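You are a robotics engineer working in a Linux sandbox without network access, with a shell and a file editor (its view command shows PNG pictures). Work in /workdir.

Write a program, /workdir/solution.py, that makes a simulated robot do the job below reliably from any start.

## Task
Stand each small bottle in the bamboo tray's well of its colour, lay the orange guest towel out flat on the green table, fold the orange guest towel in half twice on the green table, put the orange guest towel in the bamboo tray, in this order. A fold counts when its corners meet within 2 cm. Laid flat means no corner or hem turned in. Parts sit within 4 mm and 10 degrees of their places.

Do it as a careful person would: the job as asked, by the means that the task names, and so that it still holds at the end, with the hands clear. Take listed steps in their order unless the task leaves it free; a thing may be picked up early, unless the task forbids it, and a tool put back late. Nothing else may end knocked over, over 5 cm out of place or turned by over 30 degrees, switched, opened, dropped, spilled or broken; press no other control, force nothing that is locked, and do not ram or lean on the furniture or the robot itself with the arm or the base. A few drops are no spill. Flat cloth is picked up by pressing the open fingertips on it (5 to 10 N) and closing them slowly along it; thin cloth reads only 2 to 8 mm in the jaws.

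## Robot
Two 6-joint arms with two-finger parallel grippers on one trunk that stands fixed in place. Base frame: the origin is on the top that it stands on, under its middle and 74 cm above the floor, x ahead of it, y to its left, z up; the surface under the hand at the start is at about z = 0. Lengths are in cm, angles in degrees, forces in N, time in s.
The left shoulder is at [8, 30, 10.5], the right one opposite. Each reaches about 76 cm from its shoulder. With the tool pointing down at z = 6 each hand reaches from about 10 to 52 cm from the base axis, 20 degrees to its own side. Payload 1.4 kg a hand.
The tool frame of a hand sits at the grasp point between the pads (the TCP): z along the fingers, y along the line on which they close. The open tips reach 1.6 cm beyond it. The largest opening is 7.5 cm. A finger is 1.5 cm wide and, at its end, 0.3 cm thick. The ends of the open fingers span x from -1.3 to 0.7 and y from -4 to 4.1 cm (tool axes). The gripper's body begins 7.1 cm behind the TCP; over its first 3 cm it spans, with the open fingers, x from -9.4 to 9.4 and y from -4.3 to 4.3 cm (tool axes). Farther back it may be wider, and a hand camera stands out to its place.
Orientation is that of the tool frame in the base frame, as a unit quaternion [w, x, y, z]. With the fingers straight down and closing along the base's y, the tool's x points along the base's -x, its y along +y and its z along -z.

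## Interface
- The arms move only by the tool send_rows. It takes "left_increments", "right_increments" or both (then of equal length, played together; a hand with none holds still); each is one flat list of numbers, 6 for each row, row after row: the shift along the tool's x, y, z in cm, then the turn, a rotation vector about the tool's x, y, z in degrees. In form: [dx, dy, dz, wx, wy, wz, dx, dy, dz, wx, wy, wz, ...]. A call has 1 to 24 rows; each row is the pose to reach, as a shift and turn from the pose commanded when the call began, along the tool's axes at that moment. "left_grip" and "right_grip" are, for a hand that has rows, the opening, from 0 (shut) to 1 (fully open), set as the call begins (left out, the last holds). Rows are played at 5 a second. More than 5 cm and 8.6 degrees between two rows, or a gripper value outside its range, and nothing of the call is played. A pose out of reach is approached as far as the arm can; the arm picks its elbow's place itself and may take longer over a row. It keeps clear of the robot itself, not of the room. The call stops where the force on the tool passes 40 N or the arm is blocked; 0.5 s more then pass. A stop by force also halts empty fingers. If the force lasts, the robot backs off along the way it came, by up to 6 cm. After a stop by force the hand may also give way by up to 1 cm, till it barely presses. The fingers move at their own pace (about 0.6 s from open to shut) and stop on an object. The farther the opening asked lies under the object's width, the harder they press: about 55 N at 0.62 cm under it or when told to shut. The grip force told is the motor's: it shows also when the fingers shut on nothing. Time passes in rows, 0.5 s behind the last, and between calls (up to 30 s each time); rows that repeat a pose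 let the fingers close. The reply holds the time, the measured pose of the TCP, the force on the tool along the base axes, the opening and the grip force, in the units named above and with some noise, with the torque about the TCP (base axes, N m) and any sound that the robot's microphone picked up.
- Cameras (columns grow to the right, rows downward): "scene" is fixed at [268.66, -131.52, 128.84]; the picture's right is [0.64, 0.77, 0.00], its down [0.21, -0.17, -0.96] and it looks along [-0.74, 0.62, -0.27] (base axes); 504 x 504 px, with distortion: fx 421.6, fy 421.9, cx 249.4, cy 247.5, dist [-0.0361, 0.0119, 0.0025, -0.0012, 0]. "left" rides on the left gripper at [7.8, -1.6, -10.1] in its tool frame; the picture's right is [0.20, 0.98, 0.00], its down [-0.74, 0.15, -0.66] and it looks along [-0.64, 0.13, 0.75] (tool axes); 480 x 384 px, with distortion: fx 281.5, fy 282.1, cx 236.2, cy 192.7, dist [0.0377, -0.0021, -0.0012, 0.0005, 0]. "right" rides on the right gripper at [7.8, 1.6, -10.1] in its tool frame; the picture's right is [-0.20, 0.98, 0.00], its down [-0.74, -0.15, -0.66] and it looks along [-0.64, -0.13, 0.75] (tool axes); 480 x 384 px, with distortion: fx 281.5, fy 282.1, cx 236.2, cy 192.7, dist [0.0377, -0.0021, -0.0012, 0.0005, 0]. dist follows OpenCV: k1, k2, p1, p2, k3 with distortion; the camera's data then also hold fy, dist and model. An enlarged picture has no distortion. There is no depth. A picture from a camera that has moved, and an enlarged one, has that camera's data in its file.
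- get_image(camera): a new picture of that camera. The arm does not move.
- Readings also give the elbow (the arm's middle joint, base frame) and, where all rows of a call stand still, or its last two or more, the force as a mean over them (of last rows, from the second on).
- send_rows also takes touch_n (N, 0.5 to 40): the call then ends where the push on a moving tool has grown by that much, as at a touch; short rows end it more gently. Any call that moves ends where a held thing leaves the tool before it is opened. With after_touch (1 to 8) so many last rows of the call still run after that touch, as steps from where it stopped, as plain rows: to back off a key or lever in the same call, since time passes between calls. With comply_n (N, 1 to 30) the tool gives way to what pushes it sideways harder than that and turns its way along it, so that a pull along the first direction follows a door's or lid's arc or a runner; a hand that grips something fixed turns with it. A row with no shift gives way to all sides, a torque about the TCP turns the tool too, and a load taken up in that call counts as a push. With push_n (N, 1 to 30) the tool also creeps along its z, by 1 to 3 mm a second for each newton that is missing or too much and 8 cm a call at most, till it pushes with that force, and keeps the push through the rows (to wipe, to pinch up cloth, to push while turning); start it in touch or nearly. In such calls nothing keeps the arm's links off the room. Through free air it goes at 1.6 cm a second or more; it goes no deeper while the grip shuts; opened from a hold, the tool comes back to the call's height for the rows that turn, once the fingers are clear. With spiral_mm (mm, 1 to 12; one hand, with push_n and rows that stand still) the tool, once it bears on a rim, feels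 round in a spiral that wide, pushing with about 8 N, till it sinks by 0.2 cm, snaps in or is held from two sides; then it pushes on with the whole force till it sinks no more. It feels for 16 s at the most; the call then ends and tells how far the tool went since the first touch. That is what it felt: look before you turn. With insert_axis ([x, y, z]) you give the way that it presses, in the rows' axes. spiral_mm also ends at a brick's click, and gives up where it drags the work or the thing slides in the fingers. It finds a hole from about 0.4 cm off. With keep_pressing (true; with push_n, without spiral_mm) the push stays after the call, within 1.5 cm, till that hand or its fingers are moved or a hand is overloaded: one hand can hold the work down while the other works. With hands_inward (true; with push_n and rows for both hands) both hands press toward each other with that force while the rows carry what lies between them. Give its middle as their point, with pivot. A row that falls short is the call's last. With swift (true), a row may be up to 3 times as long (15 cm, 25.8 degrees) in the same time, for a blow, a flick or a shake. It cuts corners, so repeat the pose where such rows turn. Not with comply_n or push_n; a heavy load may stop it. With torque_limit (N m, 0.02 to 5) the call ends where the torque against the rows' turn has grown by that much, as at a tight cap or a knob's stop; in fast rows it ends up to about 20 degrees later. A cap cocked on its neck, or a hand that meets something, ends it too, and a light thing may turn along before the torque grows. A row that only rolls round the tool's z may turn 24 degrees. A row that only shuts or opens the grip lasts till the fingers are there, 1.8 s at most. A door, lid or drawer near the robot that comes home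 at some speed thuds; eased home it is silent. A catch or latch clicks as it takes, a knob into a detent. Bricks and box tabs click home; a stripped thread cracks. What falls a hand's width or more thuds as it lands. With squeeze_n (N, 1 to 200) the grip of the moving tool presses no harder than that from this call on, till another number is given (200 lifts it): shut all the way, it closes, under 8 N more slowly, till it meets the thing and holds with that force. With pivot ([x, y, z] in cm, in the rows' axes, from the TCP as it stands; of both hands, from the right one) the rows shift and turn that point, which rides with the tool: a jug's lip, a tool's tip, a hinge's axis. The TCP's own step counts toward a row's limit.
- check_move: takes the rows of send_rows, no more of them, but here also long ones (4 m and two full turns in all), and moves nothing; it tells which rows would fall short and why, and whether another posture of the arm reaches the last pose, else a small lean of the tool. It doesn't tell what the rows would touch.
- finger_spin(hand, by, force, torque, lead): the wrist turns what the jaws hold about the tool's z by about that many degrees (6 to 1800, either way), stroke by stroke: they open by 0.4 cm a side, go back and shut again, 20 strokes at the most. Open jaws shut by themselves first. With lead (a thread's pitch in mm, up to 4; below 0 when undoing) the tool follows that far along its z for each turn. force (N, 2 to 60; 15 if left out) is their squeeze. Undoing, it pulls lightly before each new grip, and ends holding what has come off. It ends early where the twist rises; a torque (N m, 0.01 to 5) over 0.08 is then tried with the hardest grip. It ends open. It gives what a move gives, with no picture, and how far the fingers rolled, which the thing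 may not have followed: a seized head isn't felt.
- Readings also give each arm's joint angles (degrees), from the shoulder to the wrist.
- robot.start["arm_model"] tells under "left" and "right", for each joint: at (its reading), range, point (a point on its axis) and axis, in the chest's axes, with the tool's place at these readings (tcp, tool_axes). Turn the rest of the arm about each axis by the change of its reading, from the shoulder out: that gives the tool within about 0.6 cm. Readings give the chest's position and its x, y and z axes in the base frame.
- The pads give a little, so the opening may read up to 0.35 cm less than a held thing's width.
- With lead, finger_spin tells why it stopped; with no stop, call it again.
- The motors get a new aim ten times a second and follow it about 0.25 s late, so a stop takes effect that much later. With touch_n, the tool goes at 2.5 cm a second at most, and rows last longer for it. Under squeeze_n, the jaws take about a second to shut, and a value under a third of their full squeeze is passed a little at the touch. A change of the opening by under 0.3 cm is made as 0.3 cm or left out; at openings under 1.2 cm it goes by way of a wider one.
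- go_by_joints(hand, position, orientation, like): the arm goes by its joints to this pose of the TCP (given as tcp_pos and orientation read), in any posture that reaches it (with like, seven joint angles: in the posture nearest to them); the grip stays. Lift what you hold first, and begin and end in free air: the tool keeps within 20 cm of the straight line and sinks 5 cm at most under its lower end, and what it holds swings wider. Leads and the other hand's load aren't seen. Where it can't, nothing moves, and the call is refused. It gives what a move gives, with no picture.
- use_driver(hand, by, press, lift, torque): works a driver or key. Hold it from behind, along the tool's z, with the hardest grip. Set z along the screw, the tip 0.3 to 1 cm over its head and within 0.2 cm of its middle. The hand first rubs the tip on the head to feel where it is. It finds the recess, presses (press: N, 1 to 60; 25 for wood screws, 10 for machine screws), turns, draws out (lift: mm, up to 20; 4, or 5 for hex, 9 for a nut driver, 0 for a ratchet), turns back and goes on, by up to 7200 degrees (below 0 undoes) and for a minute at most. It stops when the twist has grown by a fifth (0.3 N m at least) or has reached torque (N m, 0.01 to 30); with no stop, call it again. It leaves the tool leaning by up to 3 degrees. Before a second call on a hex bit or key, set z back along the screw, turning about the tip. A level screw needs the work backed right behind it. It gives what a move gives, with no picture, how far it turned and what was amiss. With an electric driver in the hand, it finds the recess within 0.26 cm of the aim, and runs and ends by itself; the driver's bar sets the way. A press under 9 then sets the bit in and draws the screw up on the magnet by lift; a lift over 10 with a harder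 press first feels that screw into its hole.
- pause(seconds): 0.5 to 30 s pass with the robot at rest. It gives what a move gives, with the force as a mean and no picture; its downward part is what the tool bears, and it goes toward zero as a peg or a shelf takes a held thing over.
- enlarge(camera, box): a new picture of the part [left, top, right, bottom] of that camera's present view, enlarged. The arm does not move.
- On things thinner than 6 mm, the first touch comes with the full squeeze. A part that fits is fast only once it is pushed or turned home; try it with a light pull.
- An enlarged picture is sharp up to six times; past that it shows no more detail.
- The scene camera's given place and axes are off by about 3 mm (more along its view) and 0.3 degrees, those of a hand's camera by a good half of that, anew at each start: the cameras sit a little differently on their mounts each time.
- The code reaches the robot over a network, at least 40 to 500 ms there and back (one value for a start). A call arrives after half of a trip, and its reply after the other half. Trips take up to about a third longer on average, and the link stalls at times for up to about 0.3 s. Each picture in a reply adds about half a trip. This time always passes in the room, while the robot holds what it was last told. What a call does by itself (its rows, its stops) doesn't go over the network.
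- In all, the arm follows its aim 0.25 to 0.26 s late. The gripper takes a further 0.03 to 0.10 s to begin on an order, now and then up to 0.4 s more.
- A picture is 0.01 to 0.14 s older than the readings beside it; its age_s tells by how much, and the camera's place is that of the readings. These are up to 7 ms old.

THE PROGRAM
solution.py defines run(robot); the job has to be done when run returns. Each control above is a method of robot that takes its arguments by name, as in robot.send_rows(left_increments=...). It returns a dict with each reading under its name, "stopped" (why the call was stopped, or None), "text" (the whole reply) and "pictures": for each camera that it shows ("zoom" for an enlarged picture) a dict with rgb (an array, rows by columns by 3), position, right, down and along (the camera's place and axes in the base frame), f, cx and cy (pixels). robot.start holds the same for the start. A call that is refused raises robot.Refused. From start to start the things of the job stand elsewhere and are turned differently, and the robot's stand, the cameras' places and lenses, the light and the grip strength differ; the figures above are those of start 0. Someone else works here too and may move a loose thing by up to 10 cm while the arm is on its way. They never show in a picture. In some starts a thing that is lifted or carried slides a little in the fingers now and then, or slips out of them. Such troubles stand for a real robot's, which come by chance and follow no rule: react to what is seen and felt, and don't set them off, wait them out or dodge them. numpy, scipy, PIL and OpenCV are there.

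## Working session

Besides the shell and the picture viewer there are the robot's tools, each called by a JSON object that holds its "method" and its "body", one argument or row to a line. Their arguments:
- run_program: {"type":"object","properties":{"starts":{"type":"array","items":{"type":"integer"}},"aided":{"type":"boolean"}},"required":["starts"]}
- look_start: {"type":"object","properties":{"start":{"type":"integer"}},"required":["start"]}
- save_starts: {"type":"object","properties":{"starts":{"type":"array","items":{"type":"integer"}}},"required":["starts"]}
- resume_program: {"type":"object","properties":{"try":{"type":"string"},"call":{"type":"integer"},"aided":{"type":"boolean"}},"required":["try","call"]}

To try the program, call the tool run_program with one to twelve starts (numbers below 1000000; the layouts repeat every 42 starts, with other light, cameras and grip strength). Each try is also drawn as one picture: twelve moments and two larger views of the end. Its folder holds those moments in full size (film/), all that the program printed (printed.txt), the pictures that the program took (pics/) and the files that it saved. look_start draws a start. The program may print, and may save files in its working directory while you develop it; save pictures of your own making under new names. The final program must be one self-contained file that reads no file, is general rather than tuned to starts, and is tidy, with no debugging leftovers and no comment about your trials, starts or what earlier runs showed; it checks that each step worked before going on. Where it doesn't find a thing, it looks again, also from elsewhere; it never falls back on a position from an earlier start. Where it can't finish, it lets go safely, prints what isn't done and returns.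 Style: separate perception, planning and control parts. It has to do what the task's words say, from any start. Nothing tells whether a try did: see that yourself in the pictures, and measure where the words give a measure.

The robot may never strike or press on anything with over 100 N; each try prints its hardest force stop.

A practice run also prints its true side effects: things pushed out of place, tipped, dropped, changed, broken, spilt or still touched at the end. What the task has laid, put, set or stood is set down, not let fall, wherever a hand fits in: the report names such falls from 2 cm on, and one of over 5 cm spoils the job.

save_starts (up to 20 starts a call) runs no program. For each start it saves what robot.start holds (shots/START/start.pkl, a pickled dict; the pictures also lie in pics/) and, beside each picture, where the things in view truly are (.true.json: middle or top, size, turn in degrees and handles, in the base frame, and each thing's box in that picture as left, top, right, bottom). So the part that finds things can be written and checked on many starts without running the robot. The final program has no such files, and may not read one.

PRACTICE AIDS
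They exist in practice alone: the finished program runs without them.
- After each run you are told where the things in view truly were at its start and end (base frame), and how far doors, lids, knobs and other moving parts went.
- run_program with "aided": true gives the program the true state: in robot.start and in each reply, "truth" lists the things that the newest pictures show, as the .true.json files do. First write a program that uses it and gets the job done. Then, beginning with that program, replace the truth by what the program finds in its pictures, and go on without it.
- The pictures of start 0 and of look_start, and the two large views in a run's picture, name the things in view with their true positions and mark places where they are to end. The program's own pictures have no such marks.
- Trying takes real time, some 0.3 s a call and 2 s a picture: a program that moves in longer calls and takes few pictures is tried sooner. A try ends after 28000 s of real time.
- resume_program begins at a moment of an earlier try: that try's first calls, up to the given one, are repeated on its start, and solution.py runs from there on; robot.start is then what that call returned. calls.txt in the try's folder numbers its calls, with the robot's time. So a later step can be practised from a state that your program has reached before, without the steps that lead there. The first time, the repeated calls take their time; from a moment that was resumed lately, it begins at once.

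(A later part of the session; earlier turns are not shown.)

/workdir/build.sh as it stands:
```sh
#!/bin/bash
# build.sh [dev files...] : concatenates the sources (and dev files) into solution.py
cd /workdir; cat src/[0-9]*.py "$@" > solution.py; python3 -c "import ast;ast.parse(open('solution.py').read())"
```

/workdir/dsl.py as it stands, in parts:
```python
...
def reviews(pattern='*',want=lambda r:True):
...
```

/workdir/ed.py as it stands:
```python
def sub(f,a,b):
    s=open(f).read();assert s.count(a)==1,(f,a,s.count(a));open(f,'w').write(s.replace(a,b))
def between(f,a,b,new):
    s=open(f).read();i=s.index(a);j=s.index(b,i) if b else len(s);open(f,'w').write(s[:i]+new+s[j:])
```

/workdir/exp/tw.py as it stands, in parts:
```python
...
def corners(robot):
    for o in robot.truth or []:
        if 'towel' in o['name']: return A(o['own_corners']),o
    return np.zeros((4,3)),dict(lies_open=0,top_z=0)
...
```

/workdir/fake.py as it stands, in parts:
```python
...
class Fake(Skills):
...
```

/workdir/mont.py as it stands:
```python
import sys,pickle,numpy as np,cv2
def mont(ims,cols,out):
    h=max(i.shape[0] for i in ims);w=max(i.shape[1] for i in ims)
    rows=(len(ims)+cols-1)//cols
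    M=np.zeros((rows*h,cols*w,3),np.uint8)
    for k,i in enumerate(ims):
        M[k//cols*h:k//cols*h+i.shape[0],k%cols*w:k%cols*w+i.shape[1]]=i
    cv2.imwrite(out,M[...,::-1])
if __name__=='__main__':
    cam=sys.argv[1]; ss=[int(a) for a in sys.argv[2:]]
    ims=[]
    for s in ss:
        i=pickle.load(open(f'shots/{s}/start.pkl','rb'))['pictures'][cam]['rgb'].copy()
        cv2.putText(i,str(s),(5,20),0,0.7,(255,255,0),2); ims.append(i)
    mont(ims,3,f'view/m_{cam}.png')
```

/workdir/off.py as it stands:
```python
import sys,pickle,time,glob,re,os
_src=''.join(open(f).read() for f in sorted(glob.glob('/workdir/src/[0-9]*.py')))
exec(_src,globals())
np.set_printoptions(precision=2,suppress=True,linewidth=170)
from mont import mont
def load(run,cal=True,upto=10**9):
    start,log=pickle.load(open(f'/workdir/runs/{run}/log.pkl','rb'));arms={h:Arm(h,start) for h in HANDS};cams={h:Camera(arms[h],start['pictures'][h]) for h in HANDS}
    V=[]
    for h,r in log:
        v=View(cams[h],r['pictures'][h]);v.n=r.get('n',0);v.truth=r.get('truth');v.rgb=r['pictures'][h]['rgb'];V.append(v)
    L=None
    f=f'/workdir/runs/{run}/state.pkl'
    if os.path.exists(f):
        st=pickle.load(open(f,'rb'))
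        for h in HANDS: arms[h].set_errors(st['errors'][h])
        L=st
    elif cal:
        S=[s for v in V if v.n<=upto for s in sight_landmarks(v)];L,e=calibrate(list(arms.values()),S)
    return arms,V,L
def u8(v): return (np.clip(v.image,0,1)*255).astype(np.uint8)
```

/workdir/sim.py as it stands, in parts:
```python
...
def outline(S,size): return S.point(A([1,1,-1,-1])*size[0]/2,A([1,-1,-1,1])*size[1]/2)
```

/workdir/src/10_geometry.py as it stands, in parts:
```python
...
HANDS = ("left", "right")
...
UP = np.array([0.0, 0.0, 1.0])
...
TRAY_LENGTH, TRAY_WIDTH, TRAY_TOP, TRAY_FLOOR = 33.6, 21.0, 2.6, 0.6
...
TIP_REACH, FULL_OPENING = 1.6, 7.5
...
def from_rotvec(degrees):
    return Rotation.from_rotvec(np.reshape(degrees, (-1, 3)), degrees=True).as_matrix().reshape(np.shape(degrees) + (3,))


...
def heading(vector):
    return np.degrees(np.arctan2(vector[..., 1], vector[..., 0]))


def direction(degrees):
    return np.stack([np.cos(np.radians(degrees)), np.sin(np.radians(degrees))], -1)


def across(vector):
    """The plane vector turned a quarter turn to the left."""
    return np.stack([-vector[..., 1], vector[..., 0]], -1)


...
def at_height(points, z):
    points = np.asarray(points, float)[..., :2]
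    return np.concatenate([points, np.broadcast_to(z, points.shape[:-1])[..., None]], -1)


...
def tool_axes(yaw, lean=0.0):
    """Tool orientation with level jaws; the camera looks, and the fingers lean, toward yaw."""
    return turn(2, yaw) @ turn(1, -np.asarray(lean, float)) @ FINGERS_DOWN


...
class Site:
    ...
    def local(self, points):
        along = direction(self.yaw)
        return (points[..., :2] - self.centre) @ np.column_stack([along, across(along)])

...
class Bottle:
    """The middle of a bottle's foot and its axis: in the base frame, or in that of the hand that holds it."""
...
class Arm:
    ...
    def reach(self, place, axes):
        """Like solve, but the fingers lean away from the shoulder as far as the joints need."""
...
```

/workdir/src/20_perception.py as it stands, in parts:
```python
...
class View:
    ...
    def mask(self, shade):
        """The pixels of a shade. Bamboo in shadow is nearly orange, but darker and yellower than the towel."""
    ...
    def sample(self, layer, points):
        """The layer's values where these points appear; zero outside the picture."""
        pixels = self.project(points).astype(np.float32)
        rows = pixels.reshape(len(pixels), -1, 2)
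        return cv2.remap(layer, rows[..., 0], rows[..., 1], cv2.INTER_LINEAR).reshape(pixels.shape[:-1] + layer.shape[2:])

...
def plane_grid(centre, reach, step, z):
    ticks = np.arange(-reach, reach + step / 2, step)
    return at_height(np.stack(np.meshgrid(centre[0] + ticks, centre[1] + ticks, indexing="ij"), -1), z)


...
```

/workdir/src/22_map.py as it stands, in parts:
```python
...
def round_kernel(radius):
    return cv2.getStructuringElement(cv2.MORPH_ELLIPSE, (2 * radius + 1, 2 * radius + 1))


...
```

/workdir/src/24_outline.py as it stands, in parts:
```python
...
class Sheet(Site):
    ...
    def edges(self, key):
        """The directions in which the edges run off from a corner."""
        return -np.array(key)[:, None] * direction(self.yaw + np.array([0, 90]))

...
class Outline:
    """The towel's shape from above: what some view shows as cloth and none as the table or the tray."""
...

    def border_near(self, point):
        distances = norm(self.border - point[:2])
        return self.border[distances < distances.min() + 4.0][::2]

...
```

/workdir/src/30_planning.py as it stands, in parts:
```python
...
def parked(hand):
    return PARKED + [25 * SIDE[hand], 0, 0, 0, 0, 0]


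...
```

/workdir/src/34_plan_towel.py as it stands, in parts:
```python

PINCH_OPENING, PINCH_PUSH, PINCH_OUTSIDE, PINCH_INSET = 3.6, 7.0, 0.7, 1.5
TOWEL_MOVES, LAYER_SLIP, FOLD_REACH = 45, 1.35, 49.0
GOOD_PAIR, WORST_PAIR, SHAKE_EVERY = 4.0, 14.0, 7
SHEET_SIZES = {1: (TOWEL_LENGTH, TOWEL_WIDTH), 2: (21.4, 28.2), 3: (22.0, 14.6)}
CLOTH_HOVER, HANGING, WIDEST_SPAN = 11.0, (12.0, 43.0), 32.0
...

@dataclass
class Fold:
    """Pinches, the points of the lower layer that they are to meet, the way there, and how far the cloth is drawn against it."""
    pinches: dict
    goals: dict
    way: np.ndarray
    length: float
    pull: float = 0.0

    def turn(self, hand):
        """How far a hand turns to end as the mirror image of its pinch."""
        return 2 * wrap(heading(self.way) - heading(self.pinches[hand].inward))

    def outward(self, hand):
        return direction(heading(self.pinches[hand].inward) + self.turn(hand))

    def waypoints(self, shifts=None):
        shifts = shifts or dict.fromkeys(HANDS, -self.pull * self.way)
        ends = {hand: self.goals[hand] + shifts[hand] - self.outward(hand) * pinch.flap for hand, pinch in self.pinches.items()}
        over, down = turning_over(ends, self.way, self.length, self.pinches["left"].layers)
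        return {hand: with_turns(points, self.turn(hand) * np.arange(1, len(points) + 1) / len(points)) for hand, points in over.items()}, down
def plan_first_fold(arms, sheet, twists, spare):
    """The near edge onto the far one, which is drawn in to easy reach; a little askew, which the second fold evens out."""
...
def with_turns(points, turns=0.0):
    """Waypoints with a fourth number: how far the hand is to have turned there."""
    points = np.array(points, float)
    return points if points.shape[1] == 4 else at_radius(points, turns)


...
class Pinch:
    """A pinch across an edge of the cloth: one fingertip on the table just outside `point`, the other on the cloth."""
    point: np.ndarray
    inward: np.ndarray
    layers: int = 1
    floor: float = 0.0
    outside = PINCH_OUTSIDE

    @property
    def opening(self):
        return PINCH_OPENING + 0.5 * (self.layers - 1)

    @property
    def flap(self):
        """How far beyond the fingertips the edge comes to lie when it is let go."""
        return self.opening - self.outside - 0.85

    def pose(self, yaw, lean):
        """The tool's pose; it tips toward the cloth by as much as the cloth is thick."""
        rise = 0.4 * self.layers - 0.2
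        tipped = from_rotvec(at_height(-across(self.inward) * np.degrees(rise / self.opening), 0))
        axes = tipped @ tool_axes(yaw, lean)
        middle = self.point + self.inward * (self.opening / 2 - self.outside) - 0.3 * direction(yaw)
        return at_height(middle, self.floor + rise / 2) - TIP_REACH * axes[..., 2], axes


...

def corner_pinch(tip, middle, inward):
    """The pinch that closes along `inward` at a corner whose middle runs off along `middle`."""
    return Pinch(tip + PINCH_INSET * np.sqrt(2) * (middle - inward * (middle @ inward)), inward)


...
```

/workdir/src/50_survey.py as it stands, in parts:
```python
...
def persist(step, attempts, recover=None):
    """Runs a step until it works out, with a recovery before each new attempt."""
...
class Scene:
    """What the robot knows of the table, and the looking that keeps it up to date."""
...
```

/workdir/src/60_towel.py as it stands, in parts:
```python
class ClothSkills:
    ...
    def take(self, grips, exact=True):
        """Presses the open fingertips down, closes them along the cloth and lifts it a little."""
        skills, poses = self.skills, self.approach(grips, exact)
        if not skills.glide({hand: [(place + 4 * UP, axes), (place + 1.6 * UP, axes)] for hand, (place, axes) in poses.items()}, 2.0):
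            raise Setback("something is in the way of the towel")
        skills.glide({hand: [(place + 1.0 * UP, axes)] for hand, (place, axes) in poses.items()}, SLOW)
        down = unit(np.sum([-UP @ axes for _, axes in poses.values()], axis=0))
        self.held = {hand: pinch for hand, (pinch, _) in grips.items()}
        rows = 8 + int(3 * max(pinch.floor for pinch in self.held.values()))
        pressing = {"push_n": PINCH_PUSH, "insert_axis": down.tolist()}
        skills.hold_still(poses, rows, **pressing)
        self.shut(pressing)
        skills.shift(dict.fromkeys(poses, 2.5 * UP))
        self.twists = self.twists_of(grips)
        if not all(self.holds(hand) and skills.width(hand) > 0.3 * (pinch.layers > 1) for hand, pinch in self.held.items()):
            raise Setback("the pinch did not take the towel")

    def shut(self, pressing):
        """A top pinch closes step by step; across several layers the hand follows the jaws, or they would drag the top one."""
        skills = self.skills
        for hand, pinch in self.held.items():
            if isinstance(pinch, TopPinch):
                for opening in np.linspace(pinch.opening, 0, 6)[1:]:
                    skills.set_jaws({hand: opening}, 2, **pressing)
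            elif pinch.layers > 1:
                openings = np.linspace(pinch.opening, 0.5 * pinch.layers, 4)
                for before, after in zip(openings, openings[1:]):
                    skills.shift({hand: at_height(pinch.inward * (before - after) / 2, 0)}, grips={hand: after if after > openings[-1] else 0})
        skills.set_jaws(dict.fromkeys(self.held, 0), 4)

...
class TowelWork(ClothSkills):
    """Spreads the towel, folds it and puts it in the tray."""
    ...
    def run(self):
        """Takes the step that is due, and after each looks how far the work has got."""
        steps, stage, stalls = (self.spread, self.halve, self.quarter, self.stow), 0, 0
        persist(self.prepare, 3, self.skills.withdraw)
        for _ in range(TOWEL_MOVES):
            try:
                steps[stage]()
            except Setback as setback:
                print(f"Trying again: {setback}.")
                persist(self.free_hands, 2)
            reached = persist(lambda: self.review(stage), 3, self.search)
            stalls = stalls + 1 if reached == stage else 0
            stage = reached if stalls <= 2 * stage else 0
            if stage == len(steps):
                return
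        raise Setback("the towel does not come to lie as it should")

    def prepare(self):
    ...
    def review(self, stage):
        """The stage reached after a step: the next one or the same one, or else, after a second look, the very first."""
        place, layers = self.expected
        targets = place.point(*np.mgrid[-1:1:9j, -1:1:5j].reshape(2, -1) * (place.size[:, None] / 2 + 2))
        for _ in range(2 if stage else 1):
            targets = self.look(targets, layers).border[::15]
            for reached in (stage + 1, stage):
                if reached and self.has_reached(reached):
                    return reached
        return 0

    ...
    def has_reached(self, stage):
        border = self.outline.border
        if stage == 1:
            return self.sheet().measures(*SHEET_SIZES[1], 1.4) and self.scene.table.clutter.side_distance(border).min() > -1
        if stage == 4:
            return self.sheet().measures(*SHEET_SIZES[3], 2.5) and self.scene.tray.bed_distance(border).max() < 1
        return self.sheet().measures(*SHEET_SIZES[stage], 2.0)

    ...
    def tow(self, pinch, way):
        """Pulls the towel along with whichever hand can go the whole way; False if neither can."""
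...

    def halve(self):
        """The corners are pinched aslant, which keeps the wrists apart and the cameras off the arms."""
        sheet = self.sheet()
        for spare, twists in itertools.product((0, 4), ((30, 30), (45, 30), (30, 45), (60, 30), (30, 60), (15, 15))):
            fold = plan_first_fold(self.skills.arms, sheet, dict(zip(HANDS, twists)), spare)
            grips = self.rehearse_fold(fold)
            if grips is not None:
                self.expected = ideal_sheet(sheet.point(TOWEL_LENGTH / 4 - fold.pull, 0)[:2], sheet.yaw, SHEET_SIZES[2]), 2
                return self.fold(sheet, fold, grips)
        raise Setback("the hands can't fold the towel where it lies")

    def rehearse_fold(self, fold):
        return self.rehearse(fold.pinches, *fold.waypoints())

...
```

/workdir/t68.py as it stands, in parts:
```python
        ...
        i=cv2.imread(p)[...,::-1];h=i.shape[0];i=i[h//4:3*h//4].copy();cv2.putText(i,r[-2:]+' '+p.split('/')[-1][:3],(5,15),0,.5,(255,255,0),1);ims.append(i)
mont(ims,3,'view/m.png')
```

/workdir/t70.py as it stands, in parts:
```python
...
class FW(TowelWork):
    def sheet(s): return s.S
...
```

```bash
cd /workdir && cat t67.py t64.py dsl.py ds.py; for r in 061 062 063; do echo == $r; cut -c1-170 runs/${r}_start51/printed.txt | tail -32; done
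```

```text
from dsl import *
def top_edge(o,S,plot=None):
    tip,(back,inward)=S.corners[1,-1],S.edges((1,-1))
    depths,runs,slopes=np.arange(-1.0,6.0,0.1),np.arange(2.0,11.0,0.25),np.arange(-0.2,0.11,0.02)
    points=tip+runs[:,None]*back+(depths[:,None,None]+slopes[:,None,None,None]*runs[:,None])*inward
    points=at_height(points,S.floor+2.3);total=count=0
    for v in o.views:
        cloth=cv2.erode(v.mask('towel'),round_kernel(1));light=np.log(v.image.mean(axis=2)+.03)
        f=lambda layer,by:v.sample(layer,points+at_height(by*inward,0))
        ok=(f(cloth,.25)*f(cloth,-.25))>.9
        total=total+(np.clip(f(light,.25)-f(light,-.25),-.25,.25)*ok).sum(-1);count=count+ok.sum(-1)
    score=(total/np.maximum(count,15)).max(0)
    return depths,score
ims=[]
for r in reviews(sys.argv[1],lambda r:(r['was'],r['now']) in((2,3),(3,4))):
    o=Outline(r['V'],r['table'],4);S=o.sheet(25 if r['now']==3 else heading(r['tray'].along));S.floor=.6*(r['now']==4)
    d,s=top_edge(o,S);C=r['C'];L=(C[:,:2]-S.corners[1,-1])@S.edges((1,-1)).T;i=np.argsort(C[:,2])
    pk=[(round(float(d[j]),1),round(float(s[j]),2)) for j in range(1,len(d)-1) if s[j]>=s[max(j-4,0):j+5].max() and s[j]>.015]
    print(r['run'],r['now'],'true',L[i,1].round(1),pk)
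"""corner offsets with true identities at each review"""
import sys,pickle,re,glob,numpy as np
np.set_printoptions(precision=1,suppress=True,linewidth=190,floatmode='fixed',sign=' ')
A=np.array
def go(run):
    st,log=pickle.load(open(f'{run}/log.pkl','rb'));txt=open(f'{run}/printed.txt').read()
    T={}
    for h,v in log:
        o=[o for o in v['truth'] or [] if 'towel' in o['name']]
        if o: T[v['n']]=(A(o[0]['own_corners']),o[0]['top_z'])
    at=lambda n:T[max(k for k in T if k<=n)]
    ids=None;print('==',run[5:])
    for m in re.finditer(r'n(\d+) (?:t\d+ )?S(\d)>(\d)(.*)',txt):
        n,a,b=map(int,m.groups()[:3]);C,top=at(n)
        if b==1:
            o=np.argsort(C[:,0]);near,far=o[:2],o[2:];near=near[np.argsort(C[near,1])];far=far[np.argsort(C[far,1])];ids=[far[0],near[0],near[1],far[1]];continue
        if a==0 or ids is None: continue
        y=re.search(r'at \[.*?\] (-?\d+)',m.group(4));yaw=np.radians(float(y.group(1)));P=C[ids];L=(P[:,:2]-P[0,:2])@A([[np.cos(yaw),-np.sin(yaw)],[np.sin(yaw),np.cos(yaw)]])
        if abs(L[3,1])>10: print(f'  n{n} {a}>{b} R',L[1],'L',L[2]-L[3],'B',L[3],'z',P[:,2],top)
        else: print(f'  n{n} {a}>{b} TR',L[1],'TL',L[2],'BL',L[3],'z',P[:,2],top,'delta %.1f'%(L[3,1]-L[2,1]-L[1,1]),'d %.1f'%np.linalg.norm(L[:,None]-L,axis=-1).max())
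for run in sys.argv[1:]: go(run.rstrip('/'))
from off import *
A=np.array
def reviews(pattern='*',want=lambda r:True):
    for f in sorted(glob.glob(f'/workdir/ds/{pattern}.pkl')):
        D=pickle.load(open(f,'rb'));R=[r for r in D['reviews'] if want(r)]
        if not R: continue
        start=D['start'];arms={h:Arm(h,start) for h in HANDS};cams={h:Camera(arms[h],start['pictures'][h]) for h in HANDS}
        for h in HANDS: arms[h].set_errors(D['state']['errors'][h])
        mk=lambda L:[View(cams[h],r['pictures'][h]) for h,r in L]
        tv=mk(D['table']);table=TableMap(tv);tray=Tray(D['state']['wells'],tv)
        for r in R:
            T=[o for h,v in r['views'] for o in v['truth'] or [] if 'towel' in o['name']]
            if not T: continue
            yield dict(r,run=os.path.basename(f)[:-4],V=mk(r['views']),table=table,tray=tray,arms=arms,C=A(T[-1]['own_corners']),truth=T[-1],site=Site(*D['site']),state=D['state'])
def picture(o,marks=(),half=26,ppc=8,text='',c=None,extra=()):
    c=o.border.mean(0) if c is None else c;g=plane_grid(c,half,1/ppc,.3)[::-1,::-1]
    best=max(o.views,key=lambda v:v.sample(v.mask('towel'),at_height(FINE_CELLS[o.mask][::50],.3)).sum())
    im=np.ascontiguousarray((np.clip(best.sample(best.image,g),0,1)*255).astype(np.uint8))
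    px=lambda p:np.round(np.stack([(c[1]+half-A(p)[...,1])*ppc,(c[0]+half-A(p)[...,0])*ppc],-1)).astype(np.int32)
    for p,h in zip(px(o.border[::2]),o.from_ground(o.border[::2])>.8):
        if 0<=p.min() and p.max()<len(im): im[p[1],p[0]]=(255,0,255) if h else (0,0,255)
    for i,p in enumerate(marks): cv2.circle(im,tuple(px(p).tolist()),2,(0,0,0),-1)
    for p in extra: cv2.circle(im,tuple(px(p).tolist()),4,(255,255,255),1)
    cv2.putText(im,text,(3,14),0,.45,(255,255,255),1);return im
"""builds ds/RUN.pkl: the pictures of each towel review with the truth. ds.py run..."""
import sys,pickle,re,os,glob,numpy as np
os.makedirs('ds',exist_ok=True)
for run in sys.argv[1:]:
    run=os.path.basename(run.rstrip('/'))
    if not os.path.exists(f'runs/{run}/trace.pkl'): continue
    txt=open(f'runs/{run}/printed.txt').read()
    revs=[(int(a),int(b),int(c)) for a,b,c in re.findall(r' n(\d+) t\d+ S(\d)>(\d)',txt)]
    if not revs: continue
    start,log=pickle.load(open(f'runs/{run}/log.pkl','rb'));st=pickle.load(open(f'runs/{run}/state.pkl','rb'));T=pickle.load(open(f'runs/{run}/trace.pkl','rb'))
    m=re.search(r'bottles done (\d+)',txt);n0=int(m[1]) if m else 0
    first=min(int(f[-7:-4]) if f[-8]=='_' else int(f[-8:-4]) for f in glob.glob(f'runs/{run}/pics/o_*.png'))
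    grips=[t[0] for t in T if min(t[2].get('left_grip',1),t[2].get('right_grip',1))<.9]
    out=[dict(n=first,was=-1,now=0,views=[(h,r) for h,r in log if n0<r['n']<=first][-2:])];prev=first
    for n,a,b in revs:
        lo=max([g for g in grips if g<n]+[prev]);prev=n
        out.append(dict(n=n,was=a,now=b,views=[(h,r) for h,r in log if lo<r['n']<=n]))
    site=re.search(r'site \[(.*)\] (-?\d+)',txt)
    pickle.dump(dict(start={k:v for k,v in start.items() if k!='truth'},state=st,table=[(h,r) for h,r in log if n0<r['n']<=first],reviews=out,site=(np.array(site[1].split(),float),float(site[2]))),open(f'ds/{run}.pkl','wb'))
    print(run,[(r['n'],r['was'],r['now'],len(r['views'])) for r in out])
== 061
  packet n4 BR (9.7 -6.5) TR (-0.0 -0.9) TL (0.8 -1.0) BL (0.6 0.9) z 0.3 0.8 1.3 2.0 top 3.8 d 1.9
variant 1
   pressed (-1.6 2.1 1.3) TR (-0.0 -0.9 0.8) TL (0.8 -1.0 1.5) BL (0.9 1.2 2.6) w 3.8 BR [ 9.7 -6.4]
   shut (-1.1 4.4 1.4) TR (-0.1 -0.8 0.8) TL (0.8 -1.1 1.4) BL (0.3 4.6 4.1) w 0.55 BR [ 9.3 -7.3]
   lifted (-1.1 4.5 3.3) TR (-0.1 -1.0 0.8) TL (0.7 -1.2 1.3) BL (0.2 4.8 5.9) w 0.55 BR [ 9.3 -7.3]
   pulled (-1.2 3.4 3.2) TR (-0.2 -0.9 0.8) TL (0.7 -1.2 1.3) BL (0.1 3.9 5.8) w 0.55 BR [ 9.3 -8.2]
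  nipped n25 BR (9.3 -8.2) TR (-0.2 -0.9) TL (0.7 -1.2) BL (0.9 0.6) z 0.3 0.8 1.3 2.0 top 3.8 d 1.8
== 062
  packet n4 BR (9.7 -6.5) TR (-0.0 -0.9) TL (0.8 -1.0) BL (0.6 0.9) z 0.3 0.8 1.3 2.0 top 3.8 d 1.9
variant 0
   pressed (-1.6 2.0 1.5) TR (-0.0 -0.9 0.9) TL (0.8 -1.0 1.6) BL (0.9 1.2 2.5) w 3.77 BR [ 9.7 -6.4]
   shut (-1.6 3.4 1.3) TR (-0.0 -0.9 0.9) TL (0.9 -0.9 1.7) BL (-1.6 3.6 3.1) w 0.26 BR [ 9.6 -6.6]
   lifted (-1.5 3.8 3.2) TR (-0.2 -0.9 0.8) TL (0.8 -1.1 1.4) BL (-1.6 4.1 4.9) w 0.26 BR [ 9.7 -6.7]
   pulled (-1.2 3.0 3.1) TR (-0.2 -0.9 0.8) TL (0.7 -1.2 1.4) BL (-1.3 3.5 4.8) w 0.26 BR [ 9.3 -7.9]
  nipped n25 BR (9.3 -7.9) TR (-0.2 -0.9) TL (0.7 -1.2) BL (1.1 0.6) z 0.3 0.8 1.3 2.4 top 3.9 d 2.0
== 063
 n11 t748 S3>3 0.28 sz [22.  14.8] rag 0.3 at [35. -8.] 25 off (-0.1 -0.9) (0.2 -1.5) (-0.2 0.6) d 2.2
  packet n13 BR (10.6 -6.2) TR (-0.1 -0.9) TL (0.2 -1.5) BL (-0.2 0.6) z 0.3 0.8 1.2 2.1 top 3.8 d 2.2
   pressed tips z 0.8 (-0.1 -0.9) (0.2 -1.5) (-0.2 0.6) top 3.8 w 5.1
w 0.87    shut tips z 1.1 (-0.2 -1.0) (0.3 -1.6) (-0.1 0.6) top 3.8 w 0.87
   lifted tips z 2.7 (-0.1 -0.9) (0.2 -1.5) (-0.1 0.6) top 5.0 w 0.81
   tow tips z 5.9 (-0.2 -0.9) (0.1 -1.5) (0.0 0.6) top 8.5 w 0.81
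   tow tips z 6.2 (-0.4 -0.9) (-0.2 -1.5) (0.1 0.6) top 9.0 w 0.78
   tow tips z 6.0 (-0.3 -0.5) (0.0 -1.0) (0.2 0.9) top 8.8 w 0.78
   tow tips z 3.2 (-0.3 -0.5) (-0.0 -0.9) (0.2 1.1) top 6.0 w 0.78
   open tips z 3.1 (-0.4 -0.5) (-0.0 -0.9) (0.1 1.2) top 4.6 w 5.13
   away tips z 4.1 (-0.4 -0.5) (-0.0 -0.9) (0.1 1.2) top 4.3 w 5.13
   up tips z 7.1 (-0.4 -0.5) (-0.0 -0.9) (0.1 1.2) top 4.3 w 5.13
 n65 t836 S3>4 0.26 sz [22.6 14.3] rag 1.8 at [34. 36.] -6 off (-0.3 -0.5) (0.1 -0.9) (-0.0 1.2) d 2.1
  tray n67 BR (10.6 -6.6) TR (-0.3 -0.5) TL (0.1 -0.9) BL (-0.0 1.2) z 0.9 1.4 1.9 2.7 top 4.3 d 2.1
```

```bash
cd /workdir && export OMP_NUM_THREADS=1; python ds.py runs/064_* | cut -c1-150 > /dev/null; python t67.py '*' 2>&1 | cut -c1-170
```

```text
053_start0 3 true [1.5 0.3 0.1 1.9] [(0.1, 0.19), (2.1, 0.22)]
053_start0 4 true [1.8 0.7 0.5 2. ] [(2.3, 0.19)]
053_start22 3 true [3.5 0.  2.3 1. ] [(1.3, 0.23), (3.4, 0.06)]
053_start22 4 true [3.3 0.8 2.5 1.7] [(1.9, 0.1)]
053_start28 3 true [2.2 1.  0.4 2.7] [(2.7, 0.14)]
053_start28 4 true [2.2 1.2 0.7 2.7] [(3.0, 0.1)]
053_start4 3 true [ 1.4 -0.  -0.2  1.7] [(1.9, 0.24)]
053_start4 4 true [ 1.3  0.2 -0.1  1.7] [(-0.2, 0.03), (1.7, 0.22)]
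053_start7 3 true [1.9 0.8 0.1 1.7] [(2.4, 0.21)]
054_start47 3 true [1.9 0.1 0.1 2. ] [(-0.0, 0.15), (2.4, 0.24)]
054_start47 4 true [2.4 1.1 1.1 2.9] [(2.9, 0.24)]
054_start48 3 true [2.2 0.9 0.4 2.8] [(2.5, 0.25), (5.7, 0.02)]
054_start48 4 true [1.9 1.  0.5 3.6] [(0.2, 0.03), (1.3, 0.02), (3.2, 0.24)]
054_start51 3 true [2.8 1.3 0.3 1.4] [(1.0, 0.2)]
054_start51 4 true [2.3 1.3 0.5 2.6] [(2.4, 0.14), (3.5, 0.06)]
054_start52 3 true [3.4 2.  0.2 2. ] [(2.3, 0.14)]
054_start52 4 true [3.  2.1 0.7 2.5] [(2.6, 0.12), (4.4, 0.03)]
054_start54 3 true [ 1.1  0.2 -0.3  2.7] [(-0.2, 0.25), (-0.1, 0.25), (2.6, 0.25)]
054_start54 4 true [0.9 0.4 1.2 3.7] [(0.7, 0.22), (3.7, 0.25), (3.8, 0.25)]
054_start55 3 true [ 1.8  0.7 -0.1  2.8] [(0.8, 0.02), (2.7, 0.25)]
054_start55 4 true [1.7 1.2 0.7 4. ] [(1.8, 0.04), (3.9, 0.25)]
054_start57 3 true [1.4 0.  1.7 0.4] [(0.4, 0.05), (2.1, 0.23)]
054_start57 4 true [1.4 0.3 0.5 2.1] [(-0.2, 0.21), (0.7, 0.21), (2.1, 0.19)]
054_start60 3 true [2.8 2.  0.5 2.3] [(-0.0, 0.02), (2.6, 0.24)]
054_start60 4 true [2.5 2.  0.8 2.6] [(2.7, 0.22)]
054_start61 3 true [ 1.6  0.1 -0.2  1.9] [(-0.2, 0.05), (0.3, 0.04), (2.4, 0.16)]
054_start61 4 true [2.  0.6 0.4 2.3] [(2.5, 0.14)]
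054_start63 3 true [1.9 0.5 0.5 2.6] [(2.6, 0.21)]
054_start63 4 true [2.  0.7 0.7 2.7] [(2.5, 0.16)]
054_start70 3 true [2.4 1.1 0.7 2.8] [(3.0, 0.25)]
054_start70 4 true [2.8 1.6 1.3 2.9] [(2.7, 0.21), (5.0, 0.03)]
054_start74 3 true [-0.2  2.2  2.9  3. ] [(3.0, 0.25)]
064_start47 3 true [1.2 0.1 0.2 2.2] [(-0.0, 0.22), (0.5, 0.22), (2.5, 0.24)]
064_start47 4 true [1.1 0.5 0.5 2.2] [(2.2, 0.25)]
064_start51 3 true [ 1.  -0.1  0.2  1.6] [(1.8, 0.23)]
064_start51 4 true [4.1 2.3 0.9 1.6] [(-0.8, 0.2), (0.4, 0.13), (1.8, 0.14)]
064_start54 3 true [ 0.8 -0.3 -0.2  1.4] [(0.2, 0.23), (1.4, 0.25), (1.5, 0.25), (1.6, 0.25), (1.7, 0.25)]
064_start54 4 true [0.8 0.3 1.8 4.5] [(2.0, 0.17), (4.4, 0.25), (4.5, 0.25), (4.6, 0.25)]
064_start57 3 true [ 1.3  0.1 -0.   2.5] [(0.2, 0.22), (2.4, 0.22)]
064_start57 4 true [0.9 0.3 0.1 3.1] [(0.7, 0.03), (1.4, 0.02), (3.6, 0.18)]
064_start60 3 true [2.  1.4 0.1 1.3] [(-0.3, 0.13), (1.6, 0.25)]
064_start60 4 true [2.5 2.2 0.7 2.9] [(3.0, 0.25)]
064_start61 3 true [ 1.2  0.5 -0.3  2. ] [(0.4, 0.06), (2.3, 0.2)]
064_start61 4 true [3.1 1.2 0.2 1.5] [(1.9, 0.12), (3.7, 0.03)]
064_start63 3 true [1.9 0.4 0.3 2.5] [(-0.1, 0.04), (2.7, 0.24)]
064_start63 4 true [1.9 0.8 0.6 3. ] [(3.1, 0.15)]
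```

```bash
cd /workdir && export OMP_NUM_THREADS=1; cat > t71.py <<'EOF'
from dsl import *
from mont import mont
ims=[]
for r in reviews(sys.argv[1],lambda r:(r['was'],r['now'])==(1,2)):
    o=Outline(r['V'],r['table'],2);S=o.sheet(r['site'].yaw);C=r['C'];L=S.local(C);i=np.argsort(C[:,2]+10*(L[:,1]>0))
    c=S.corners[1,1]-4*direction(S.yaw)-3*across(direction(S.yaw))
    row=[]
    for v in o.views[:2]:
        g=plane_grid(c,8,1/15,.7)[::-1,::-1];im=np.ascontiguousarray((np.clip(v.sample(v.image,g),0,1)*255).astype(np.uint8));row.append(im)
    im=np.hstack(row);cv2.putText(im,r['run'][4:]+' L(%.1f %.1f) z%.1f'%(*(L[i[3]]-L[i[2]]),C[i[3],2]),(3,14),0,.5,(255,255,255),1);ims.append(im)
mont(ims,3,'view/m.png')
EOF
python t71.py '064*'
```

```text
(no output)
```

View /workdir/view/m.png

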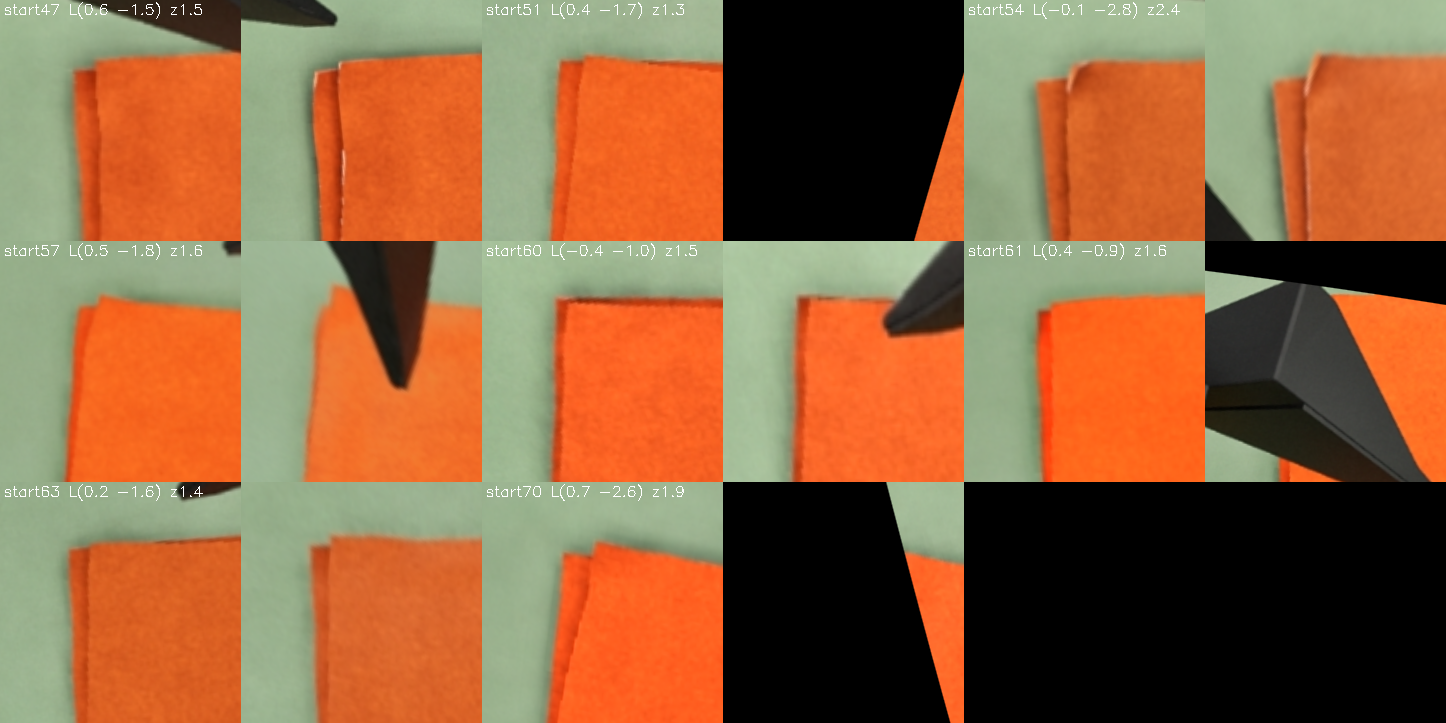

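```bash
cd /workdir && export OMP_NUM_THREADS=1; cp -r src /tmp/src_0750; python - <<'EOF'
from ed import *
sub('src/24_outline.py','''    def border_near(self, point):''','''    def setback(self, sheet, key, height):
        """How far inside the sheet's side the top layer's edge runs, by the step in brightness there: at a corner, and per cm from it."""
        back, inward = sheet.edges(key)
        depths, slopes, runs = np.ix_(np.arange(0.0, 5.0, 0.1), np.arange(-0.2, 0.11, 0.02), np.arange(2.0, 11.0, 0.25))
        points = sheet.corners[key] + runs[..., None] * back + (depths + slopes * runs)[..., None] * inward
        points = at_height(points + np.multiply.outer([0.25, -0.25], inward)[:, None, None, None], height)
        steps = counts = 0
        for view in self.views:
            on_cloth = view.sample(cv2.erode(view.mask("towel"), round_kernel(1)), points).min(axis=0) > 0.9
            inner, outer = view.sample(np.log(view.image.mean(axis=2) + 0.03), points)
            steps, counts = steps + (np.clip(inner - outer, -0.4, 0.4) * on_cloth).sum(axis=-1), counts + on_cloth.sum(axis=-1)
        scores = steps / np.maximum(counts, 15)
        peaks = np.argwhere((scores == ndimage.maximum_filter(scores, (9, 99))) & (scores > 0.09))
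        return (depths.flat[peaks[-1, 0]], slopes.flat[peaks[-1, 1]]) if len(peaks) else (0.0, 0.0)

    def border_near(self, point):''')
EOF
./build.sh; cat > t72.py <<'EOF'
from dsl import *
E={2:[],3:[],4:[]}
for r in reviews(sys.argv[1],lambda r:r['now']>=2 and r['was']>0):
    now=r['now'];o=Outline(r['V'],r['table'],2 if now==2 else 4);C=r['C']
    S=o.sheet(heading(r['tray'].along) if now==4 else r['site'].yaw if r['was']==1 else 25);key=(1,1) if now==2 else (1,-1)
    d,s=o.setback(S,key,{2:1.2,3:2.2,4:2.8}[now]);L=(C[:,:2]-S.corners[key])@S.edges(key).T
    i=np.argsort(C[:,2]+10*(S.local(C)[:,1]>0)*(now==2));E[now].append(d-L[i[3],1])
    if now==2 or abs(E[now][-1])>.45: print(r['run'],r['was'],now,'true',L[i[2:] if now==2 else i,1].round(1),'%.1f %.2f'%(d,s))
for k,e in E.items(): print(k,len(e),np.percentile(e,[5,25,50,75,95]).round(2))
EOF
python t72.py '0[56]*' | cut -c1-150
```

```text
053_start0 1 2 true [-0.2  1.5] 1.3 -0.02
053_start0 2 2 true [0.7 2.1] 1.7 -0.02
053_start22 1 2 true [0.2 1.7] 1.5 -0.00
053_start22 2 2 true [0.3 1.8] 1.7 -0.00
053_start28 1 2 true [0.1 1.6] 1.4 -0.02
053_start28 2 2 true [-0.4  1.1] 0.0 0.00
053_start39 1 2 true [-0.8  0.6] 0.0 -0.02
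053_start39 2 2 true [-0.7  0.7] 0.3 0.02
053_start39 2 2 true [-0.5  0.8] 0.3 0.04
053_start39 2 2 true [-1.   0.4] 0.0 -0.08
053_start39 1 2 true [-1.6  0.6] 0.1 -0.02
053_start4 1 2 true [0.  1.7] 1.5 -0.04
053_start4 2 2 true [0.3 1.8] 1.5 -0.02
053_start7 1 2 true [0.2 1.8] 1.5 -0.02
053_start7 2 2 true [0.4 1.7] 1.4 0.02
053_start7 2 3 true [1.9 0.8 0.1 1.7] 2.6 -0.04
054_start47 1 2 true [-0.1  1.8] 1.8 -0.06
054_start47 2 2 true [0.2 1.9] 1.7 -0.02
054_start48 1 2 true [-0.5  1.8] 1.2 -0.00
054_start48 2 2 true [-0.3  1.9] 1.4 -0.00
054_start48 2 2 true [-0.4  1.9] 1.4 -0.00
054_start51 1 2 true [-0.3  2.6] 1.8 -0.06
054_start51 2 2 true [-0.4  2.4] 1.7 -0.04
054_start52 1 2 true [-0.8  0.7] 0.3 -0.00
054_start52 2 2 true [1.3 0.1] 1.1 0.02
054_start54 1 2 true [-0.3  1.9] 1.2 -0.02
054_start54 2 2 true [-0.1  2.1] 1.2 0.02
054_start55 1 2 true [-0.1  1.9] 0.9 -0.00
054_start55 2 2 true [0. 2.] 1.1 -0.00
054_start57 1 2 true [0.5 2.2] 1.9 -0.04
054_start57 2 2 true [0.6 2.3] 1.7 -0.00
054_start57 2 3 true [1.4 0.  1.7 0.4] 2.1 -0.00
054_start60 1 2 true [0.1 1.4] 1.1 -0.04
054_start60 2 2 true [1.  0.2] 0.6 0.04
054_start61 1 2 true [0.  1.8] 1.7 -0.02
054_start61 2 2 true [2.1 0.4] 1.4 -0.00
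054_start61 2 3 true [ 1.6  0.1 -0.2  1.9] 2.4 -0.02
054_start63 1 2 true [0.2 1.9] 1.7 -0.04
054_start63 2 2 true [0.2 1.9] 1.6 -0.02
054_start70 1 2 true [0.2 1.9] 1.6 -0.02
054_start70 2 2 true [0.3 1.9] 1.6 -0.00
054_start74 1 2 true [-0.5  1. ] 1.1 -0.10
054_start74 2 2 true [-0.3  0.5] 0.9 -0.08
054_start74 2 2 true [0.7 0.6] 0.0 0.00
064_start47 1 2 true [0.2 1.7] 1.7 -0.02
064_start47 2 2 true [0.1 1.6] 1.5 -0.00
064_start51 1 2 true [0.3 2. ] 1.7 -0.04
064_start51 2 2 true [2.4 0.6] 1.8 -0.02
064_start51 3 4 true [4.1 2.3 0.9 1.6] 2.3 -0.10
064_start54 1 2 true [-0.2  2.6] 1.9 -0.04
064_start54 2 2 true [0.1 2.9] 1.7 -0.00
064_start57 1 2 true [0.2 1.9] 0.9 -0.02
064_start57 2 2 true [0.4 2.2] 1.3 -0.02
064_start60 1 2 true [0.1 1.1] 0.8 -0.02
064_start60 2 2 true [1.2 0.5] 0.9 0.02
064_start61 1 2 true [-0.   0.9] 1.0 -0.02
064_start61 2 2 true [0.4 1.4] 1.3 -0.06
064_start61 2 3 true [ 1.2  0.5 -0.3  2. ] 2.5 -0.04
064_start63 1 2 true [-0.1  1.5] 1.3 -0.04
064_start63 2 2 true [0.2 1.8] 1.5 -0.02
064_start70 1 2 true [0.1 2.7] 2.5 -0.10
064_start70 2 2 true [-0.1  2.2] 2.3 -0.04
2 57 [-0.99 -0.55 -0.29 -0.14  0.55]
3 24 [-0.32 -0.04  0.21  0.35  0.8 ]
4 22 [-0.19 -0.13  0.07  0.24  0.41]
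```

```bash
cd /workdir && export OMP_NUM_THREADS=1; python - <<'EOF'
from ed import *
f='src/34_plan_towel.py'
sub(f,'''PINCH_OPENING, PINCH_PUSH, PINCH_OUTSIDE, PINCH_INSET = 3.6, 7.0, 0.7, 1.5''','''PINCH_OPENING, PINCH_INSET = 3.6, 1.5''')
sub(f,'''    outside = PINCH_OUTSIDE

''','''    outside, push = 0.7, 7.0

''')
sub(f,'''    @property
    def flap(self):''','''    @property
    def rise(self):
        """How much higher the fingertip on the cloth stands than the other."""
        return 0.1 * self.layers * (self.layers + 1)

    @property
    def flap(self):''')
sub(f,'''        """The tool's pose; it tips toward the cloth by as much as the cloth is thick."""
        rise = 0.4 * self.layers - 0.2
        tipped = from_rotvec(at_height(-across(self.inward) * np.degrees(rise / self.opening), 0))
        axes = tipped @ tool_axes(yaw, lean)
        middle = self.point + self.inward * (self.opening / 2 - self.outside) - 0.3 * direction(yaw)
        return at_height(middle, self.floor + rise / 2) - TIP_REACH * axes[..., 2], axes
''','''        tipped = from_rotvec(at_height(-across(self.inward) * np.degrees(self.rise / self.opening), 0))
        axes = tipped @ tool_axes(yaw, lean)
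        middle = self.point + self.inward * (self.opening / 2 - self.outside) - 0.3 * direction(yaw)
        return at_height(middle, self.floor + self.rise / 2) - TIP_REACH * axes[..., 2], axes
''')
sub(f,'''def corner_pinch(tip, middle, inward):''','''@dataclass
class LayerPinch(Pinch):
    """A pinch across the edge of a stack's top layer: the outer fingertip passes over the layers below."""
    rise: float = 0.0
    opening, push = 3.8, 5.0


def plan_evening(outline, sheet, floor, limit):
    """A pinch and waypoints that draw the top layer's corner outward, if it lies farther in than a limit."""
    key, top = (1, 1 if outline.layers == 2 else -1), floor + 0.5 * outline.layers + 0.2
    setback, slope = outline.setback(sheet, key, top)
    if setback < limit:
        return None
    back, inward = sheet.edges(key)
    pinch = LayerPinch(sheet.corners[key] + 2.3 * back + (setback + 2.3 * slope) * inward, inward, 1, top, -0.2 * outline.layers)
    end = pinch.point + (pinch.flap + 1.3 - setback) * inward
    return pinch, with_turns([at_height(end, top + 1.1), at_height(end, top + 0.4)])


def corner_pinch(tip, middle, inward):''')
sub(f,'''SHEET_SIZES = {1''','''SETBACK_LIMITS = {2: 1.75, 3: 2.1, 4: 2.0}
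SHEET_SIZES = {1''')
f='src/60_towel.py'
sub(f,'''        pressing = {"push_n": PINCH_PUSH, "insert''','''        pressing = {"push_n": min(pinch.push for pinch in self.held.values()), "insert''')
sub(f,'''            elif pinch.layers > 1:
''','''            elif pinch.layers > 1 or isinstance(pinch, LayerPinch):
''')
sub(f,'''            try:
                steps[stage]()
            except Setback as setback:
                print(f"Trying again: {setback}.")
                persist(self.free_hands, 2)
            reached = persist(lambda: self.review(stage), 3, self.search)
            stalls = stalls + 1 if reached == stage else 0
            stage = reached if stalls <= 2 * stage else 0
            if stage == len(steps):
                return
''','''            try:
                if not (stage > 1 and stalls < 2 and self.even_out(stage, SETBACK_LIMITS[stage] + 0.3 * stalls)):
                    if stage == len(steps):
                        return
                    steps[stage]()
            except Setback as setback:
                print(f"Trying again: {setback}.")
                persist(self.free_hands, 2)
            reached = persist(lambda: self.review(stage), 3, self.search)
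            stalls = stalls + 1 if reached == stage else 0
            stage = reached if stalls <= 2 * stage else 0
''')
sub(f,'''                if reached and self.has_reached(reached):''','''                if 1 <= reached <= 4 and self.has_reached(reached):''')
sub(f,'''    def halve(self):''','''    def even_out(self, stage, limit):
        """Draws the top layer's corner out to the others; False if it is near enough or out of reach."""
        sheet = self.sheet()
        plan = plan_evening(self.outline, sheet, TRAY_FLOOR * (stage == 4), limit)
        self.expected = sheet, self.outline.layers
        return plan is not None and self.tow(*plan)

    def halve(self):''')
EOF
grep -n "PINCH_OUTSIDE\|PINCH_PUSH" src/*.py exp/tw.py exp/pk.py; ./build.sh; ls runs/055_start74 runs/055_start55; cat > t73.py <<'EOF'
from dsl import *
from fake import Fake
class FW(TowelWork):
    pass
for r in reviews(sys.argv[1],lambda r:r['now']==1):
    k=Fake();k.arms=r['arms'];sc=Scene(k);sc.table,sc.tray=r['table'],r['tray'];sc.bottles={c:Bottle(at_height(w,.6),UP) for c,w in sc.tray.wells.items()}
    W=TowelWork(k,sc);W.outline=Outline(r['V'],r['table'],1);S=W.outline.sheet(r['site'].yaw);print(r['run'],S.centre,S.yaw)
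    for h in HANDS:k.q[h]=parked(h)
    for tw in ((30,30),(45,30),(30,45),(60,30),(30,60),(15,15),(0,0),(45,45),(75,30),(30,75),(30,90),(60,60),(60,90)):
        f=plan_first_fold(k.arms,S,dict(zip(HANDS,tw)),0)
        one=[W.plan({h:[(f.pinches[h],0)]})[1] for h in HANDS];g,c=W.plan({h:[(f.pinches[h],0)] for h in HANDS})
        print(tw,np.round(one),round(c,0) if g else None,g and W.rehearse_fold(f) is not None,f.pull)
EOF
cat runs/055_start74/printed.txt | cut -c1-160; python t73.py '054_start74'
```

```text
runs/055_start55:
calls.txt
film
film.png
log.pkl
pics
printed.txt
solution.py
state.pkl
trace.pkl

runs/055_start74:
calls.txt
film
film.png
log.pkl
pics
printed.txt
solution.py
state.pkl
trace.pkl
site [ 35.  -21.5] 15
  c2+4 c0+6 w 0.27 0.29 span 31.7 n114 t245 S0>0 0.42
  c1+1 c3+1 SB the left arm was stopped on its way n141 t315 S0>0 0.42
  c1+2 c2+9 w 0.21 0.38 span 18.4 n192 t428 S0>0 0.59
  c0+0 c3+2 w 0.21 0.36 span 26.5 n240 t539 S0>0 0.93 sz [40.1 27.6] rag 0.4
 top 3.6/1 z0.6 w0.0STOPPED 259 stopped in row 1 (right hand): the held thing left the tool; the commanded pose is now the
 top 3.6/4 z0.7 w0.38 top 5.5/1 z0.7 w0.53 top 5.5/4 z0.7 w0.55
 n308 t688 S0>0 0.83
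  c1+1 c2+1 w 0.23 0.38 span 24.3 n351 t797 S0>1 1.0 sz [43.7 27.3] rag 0.7
FAILED 351 Setback("the hands can't fold the towel where it lies") ['run:2679', 'halve:2411']
054_start74 [ 36.85 -19.87] 8.172793655697777
(30, 30) [ 2. inf] None None 17.0
(45, 30) [ 3. inf] None None 17.0
(30, 45) [ 2. inf] None None 17.0
(60, 30) [ 3. inf] None None 17.0
(30, 60) [ 2. inf] None None 17.0
(15, 15) [ 2. 21.] 22.0 True 17.0
(0, 0) [0. 5.] 5.0 True 17.0
(45, 45) [ 3. inf] None None 17.0
(75, 30) [ 4. inf] None None 17.0
(30, 75) [ 2. inf] None None 17.0
(30, 90) [ 2. inf] None None 17.0
(60, 60) [ 3. inf] None None 17.0
(60, 90) [ 3. inf] None None 17.0
```

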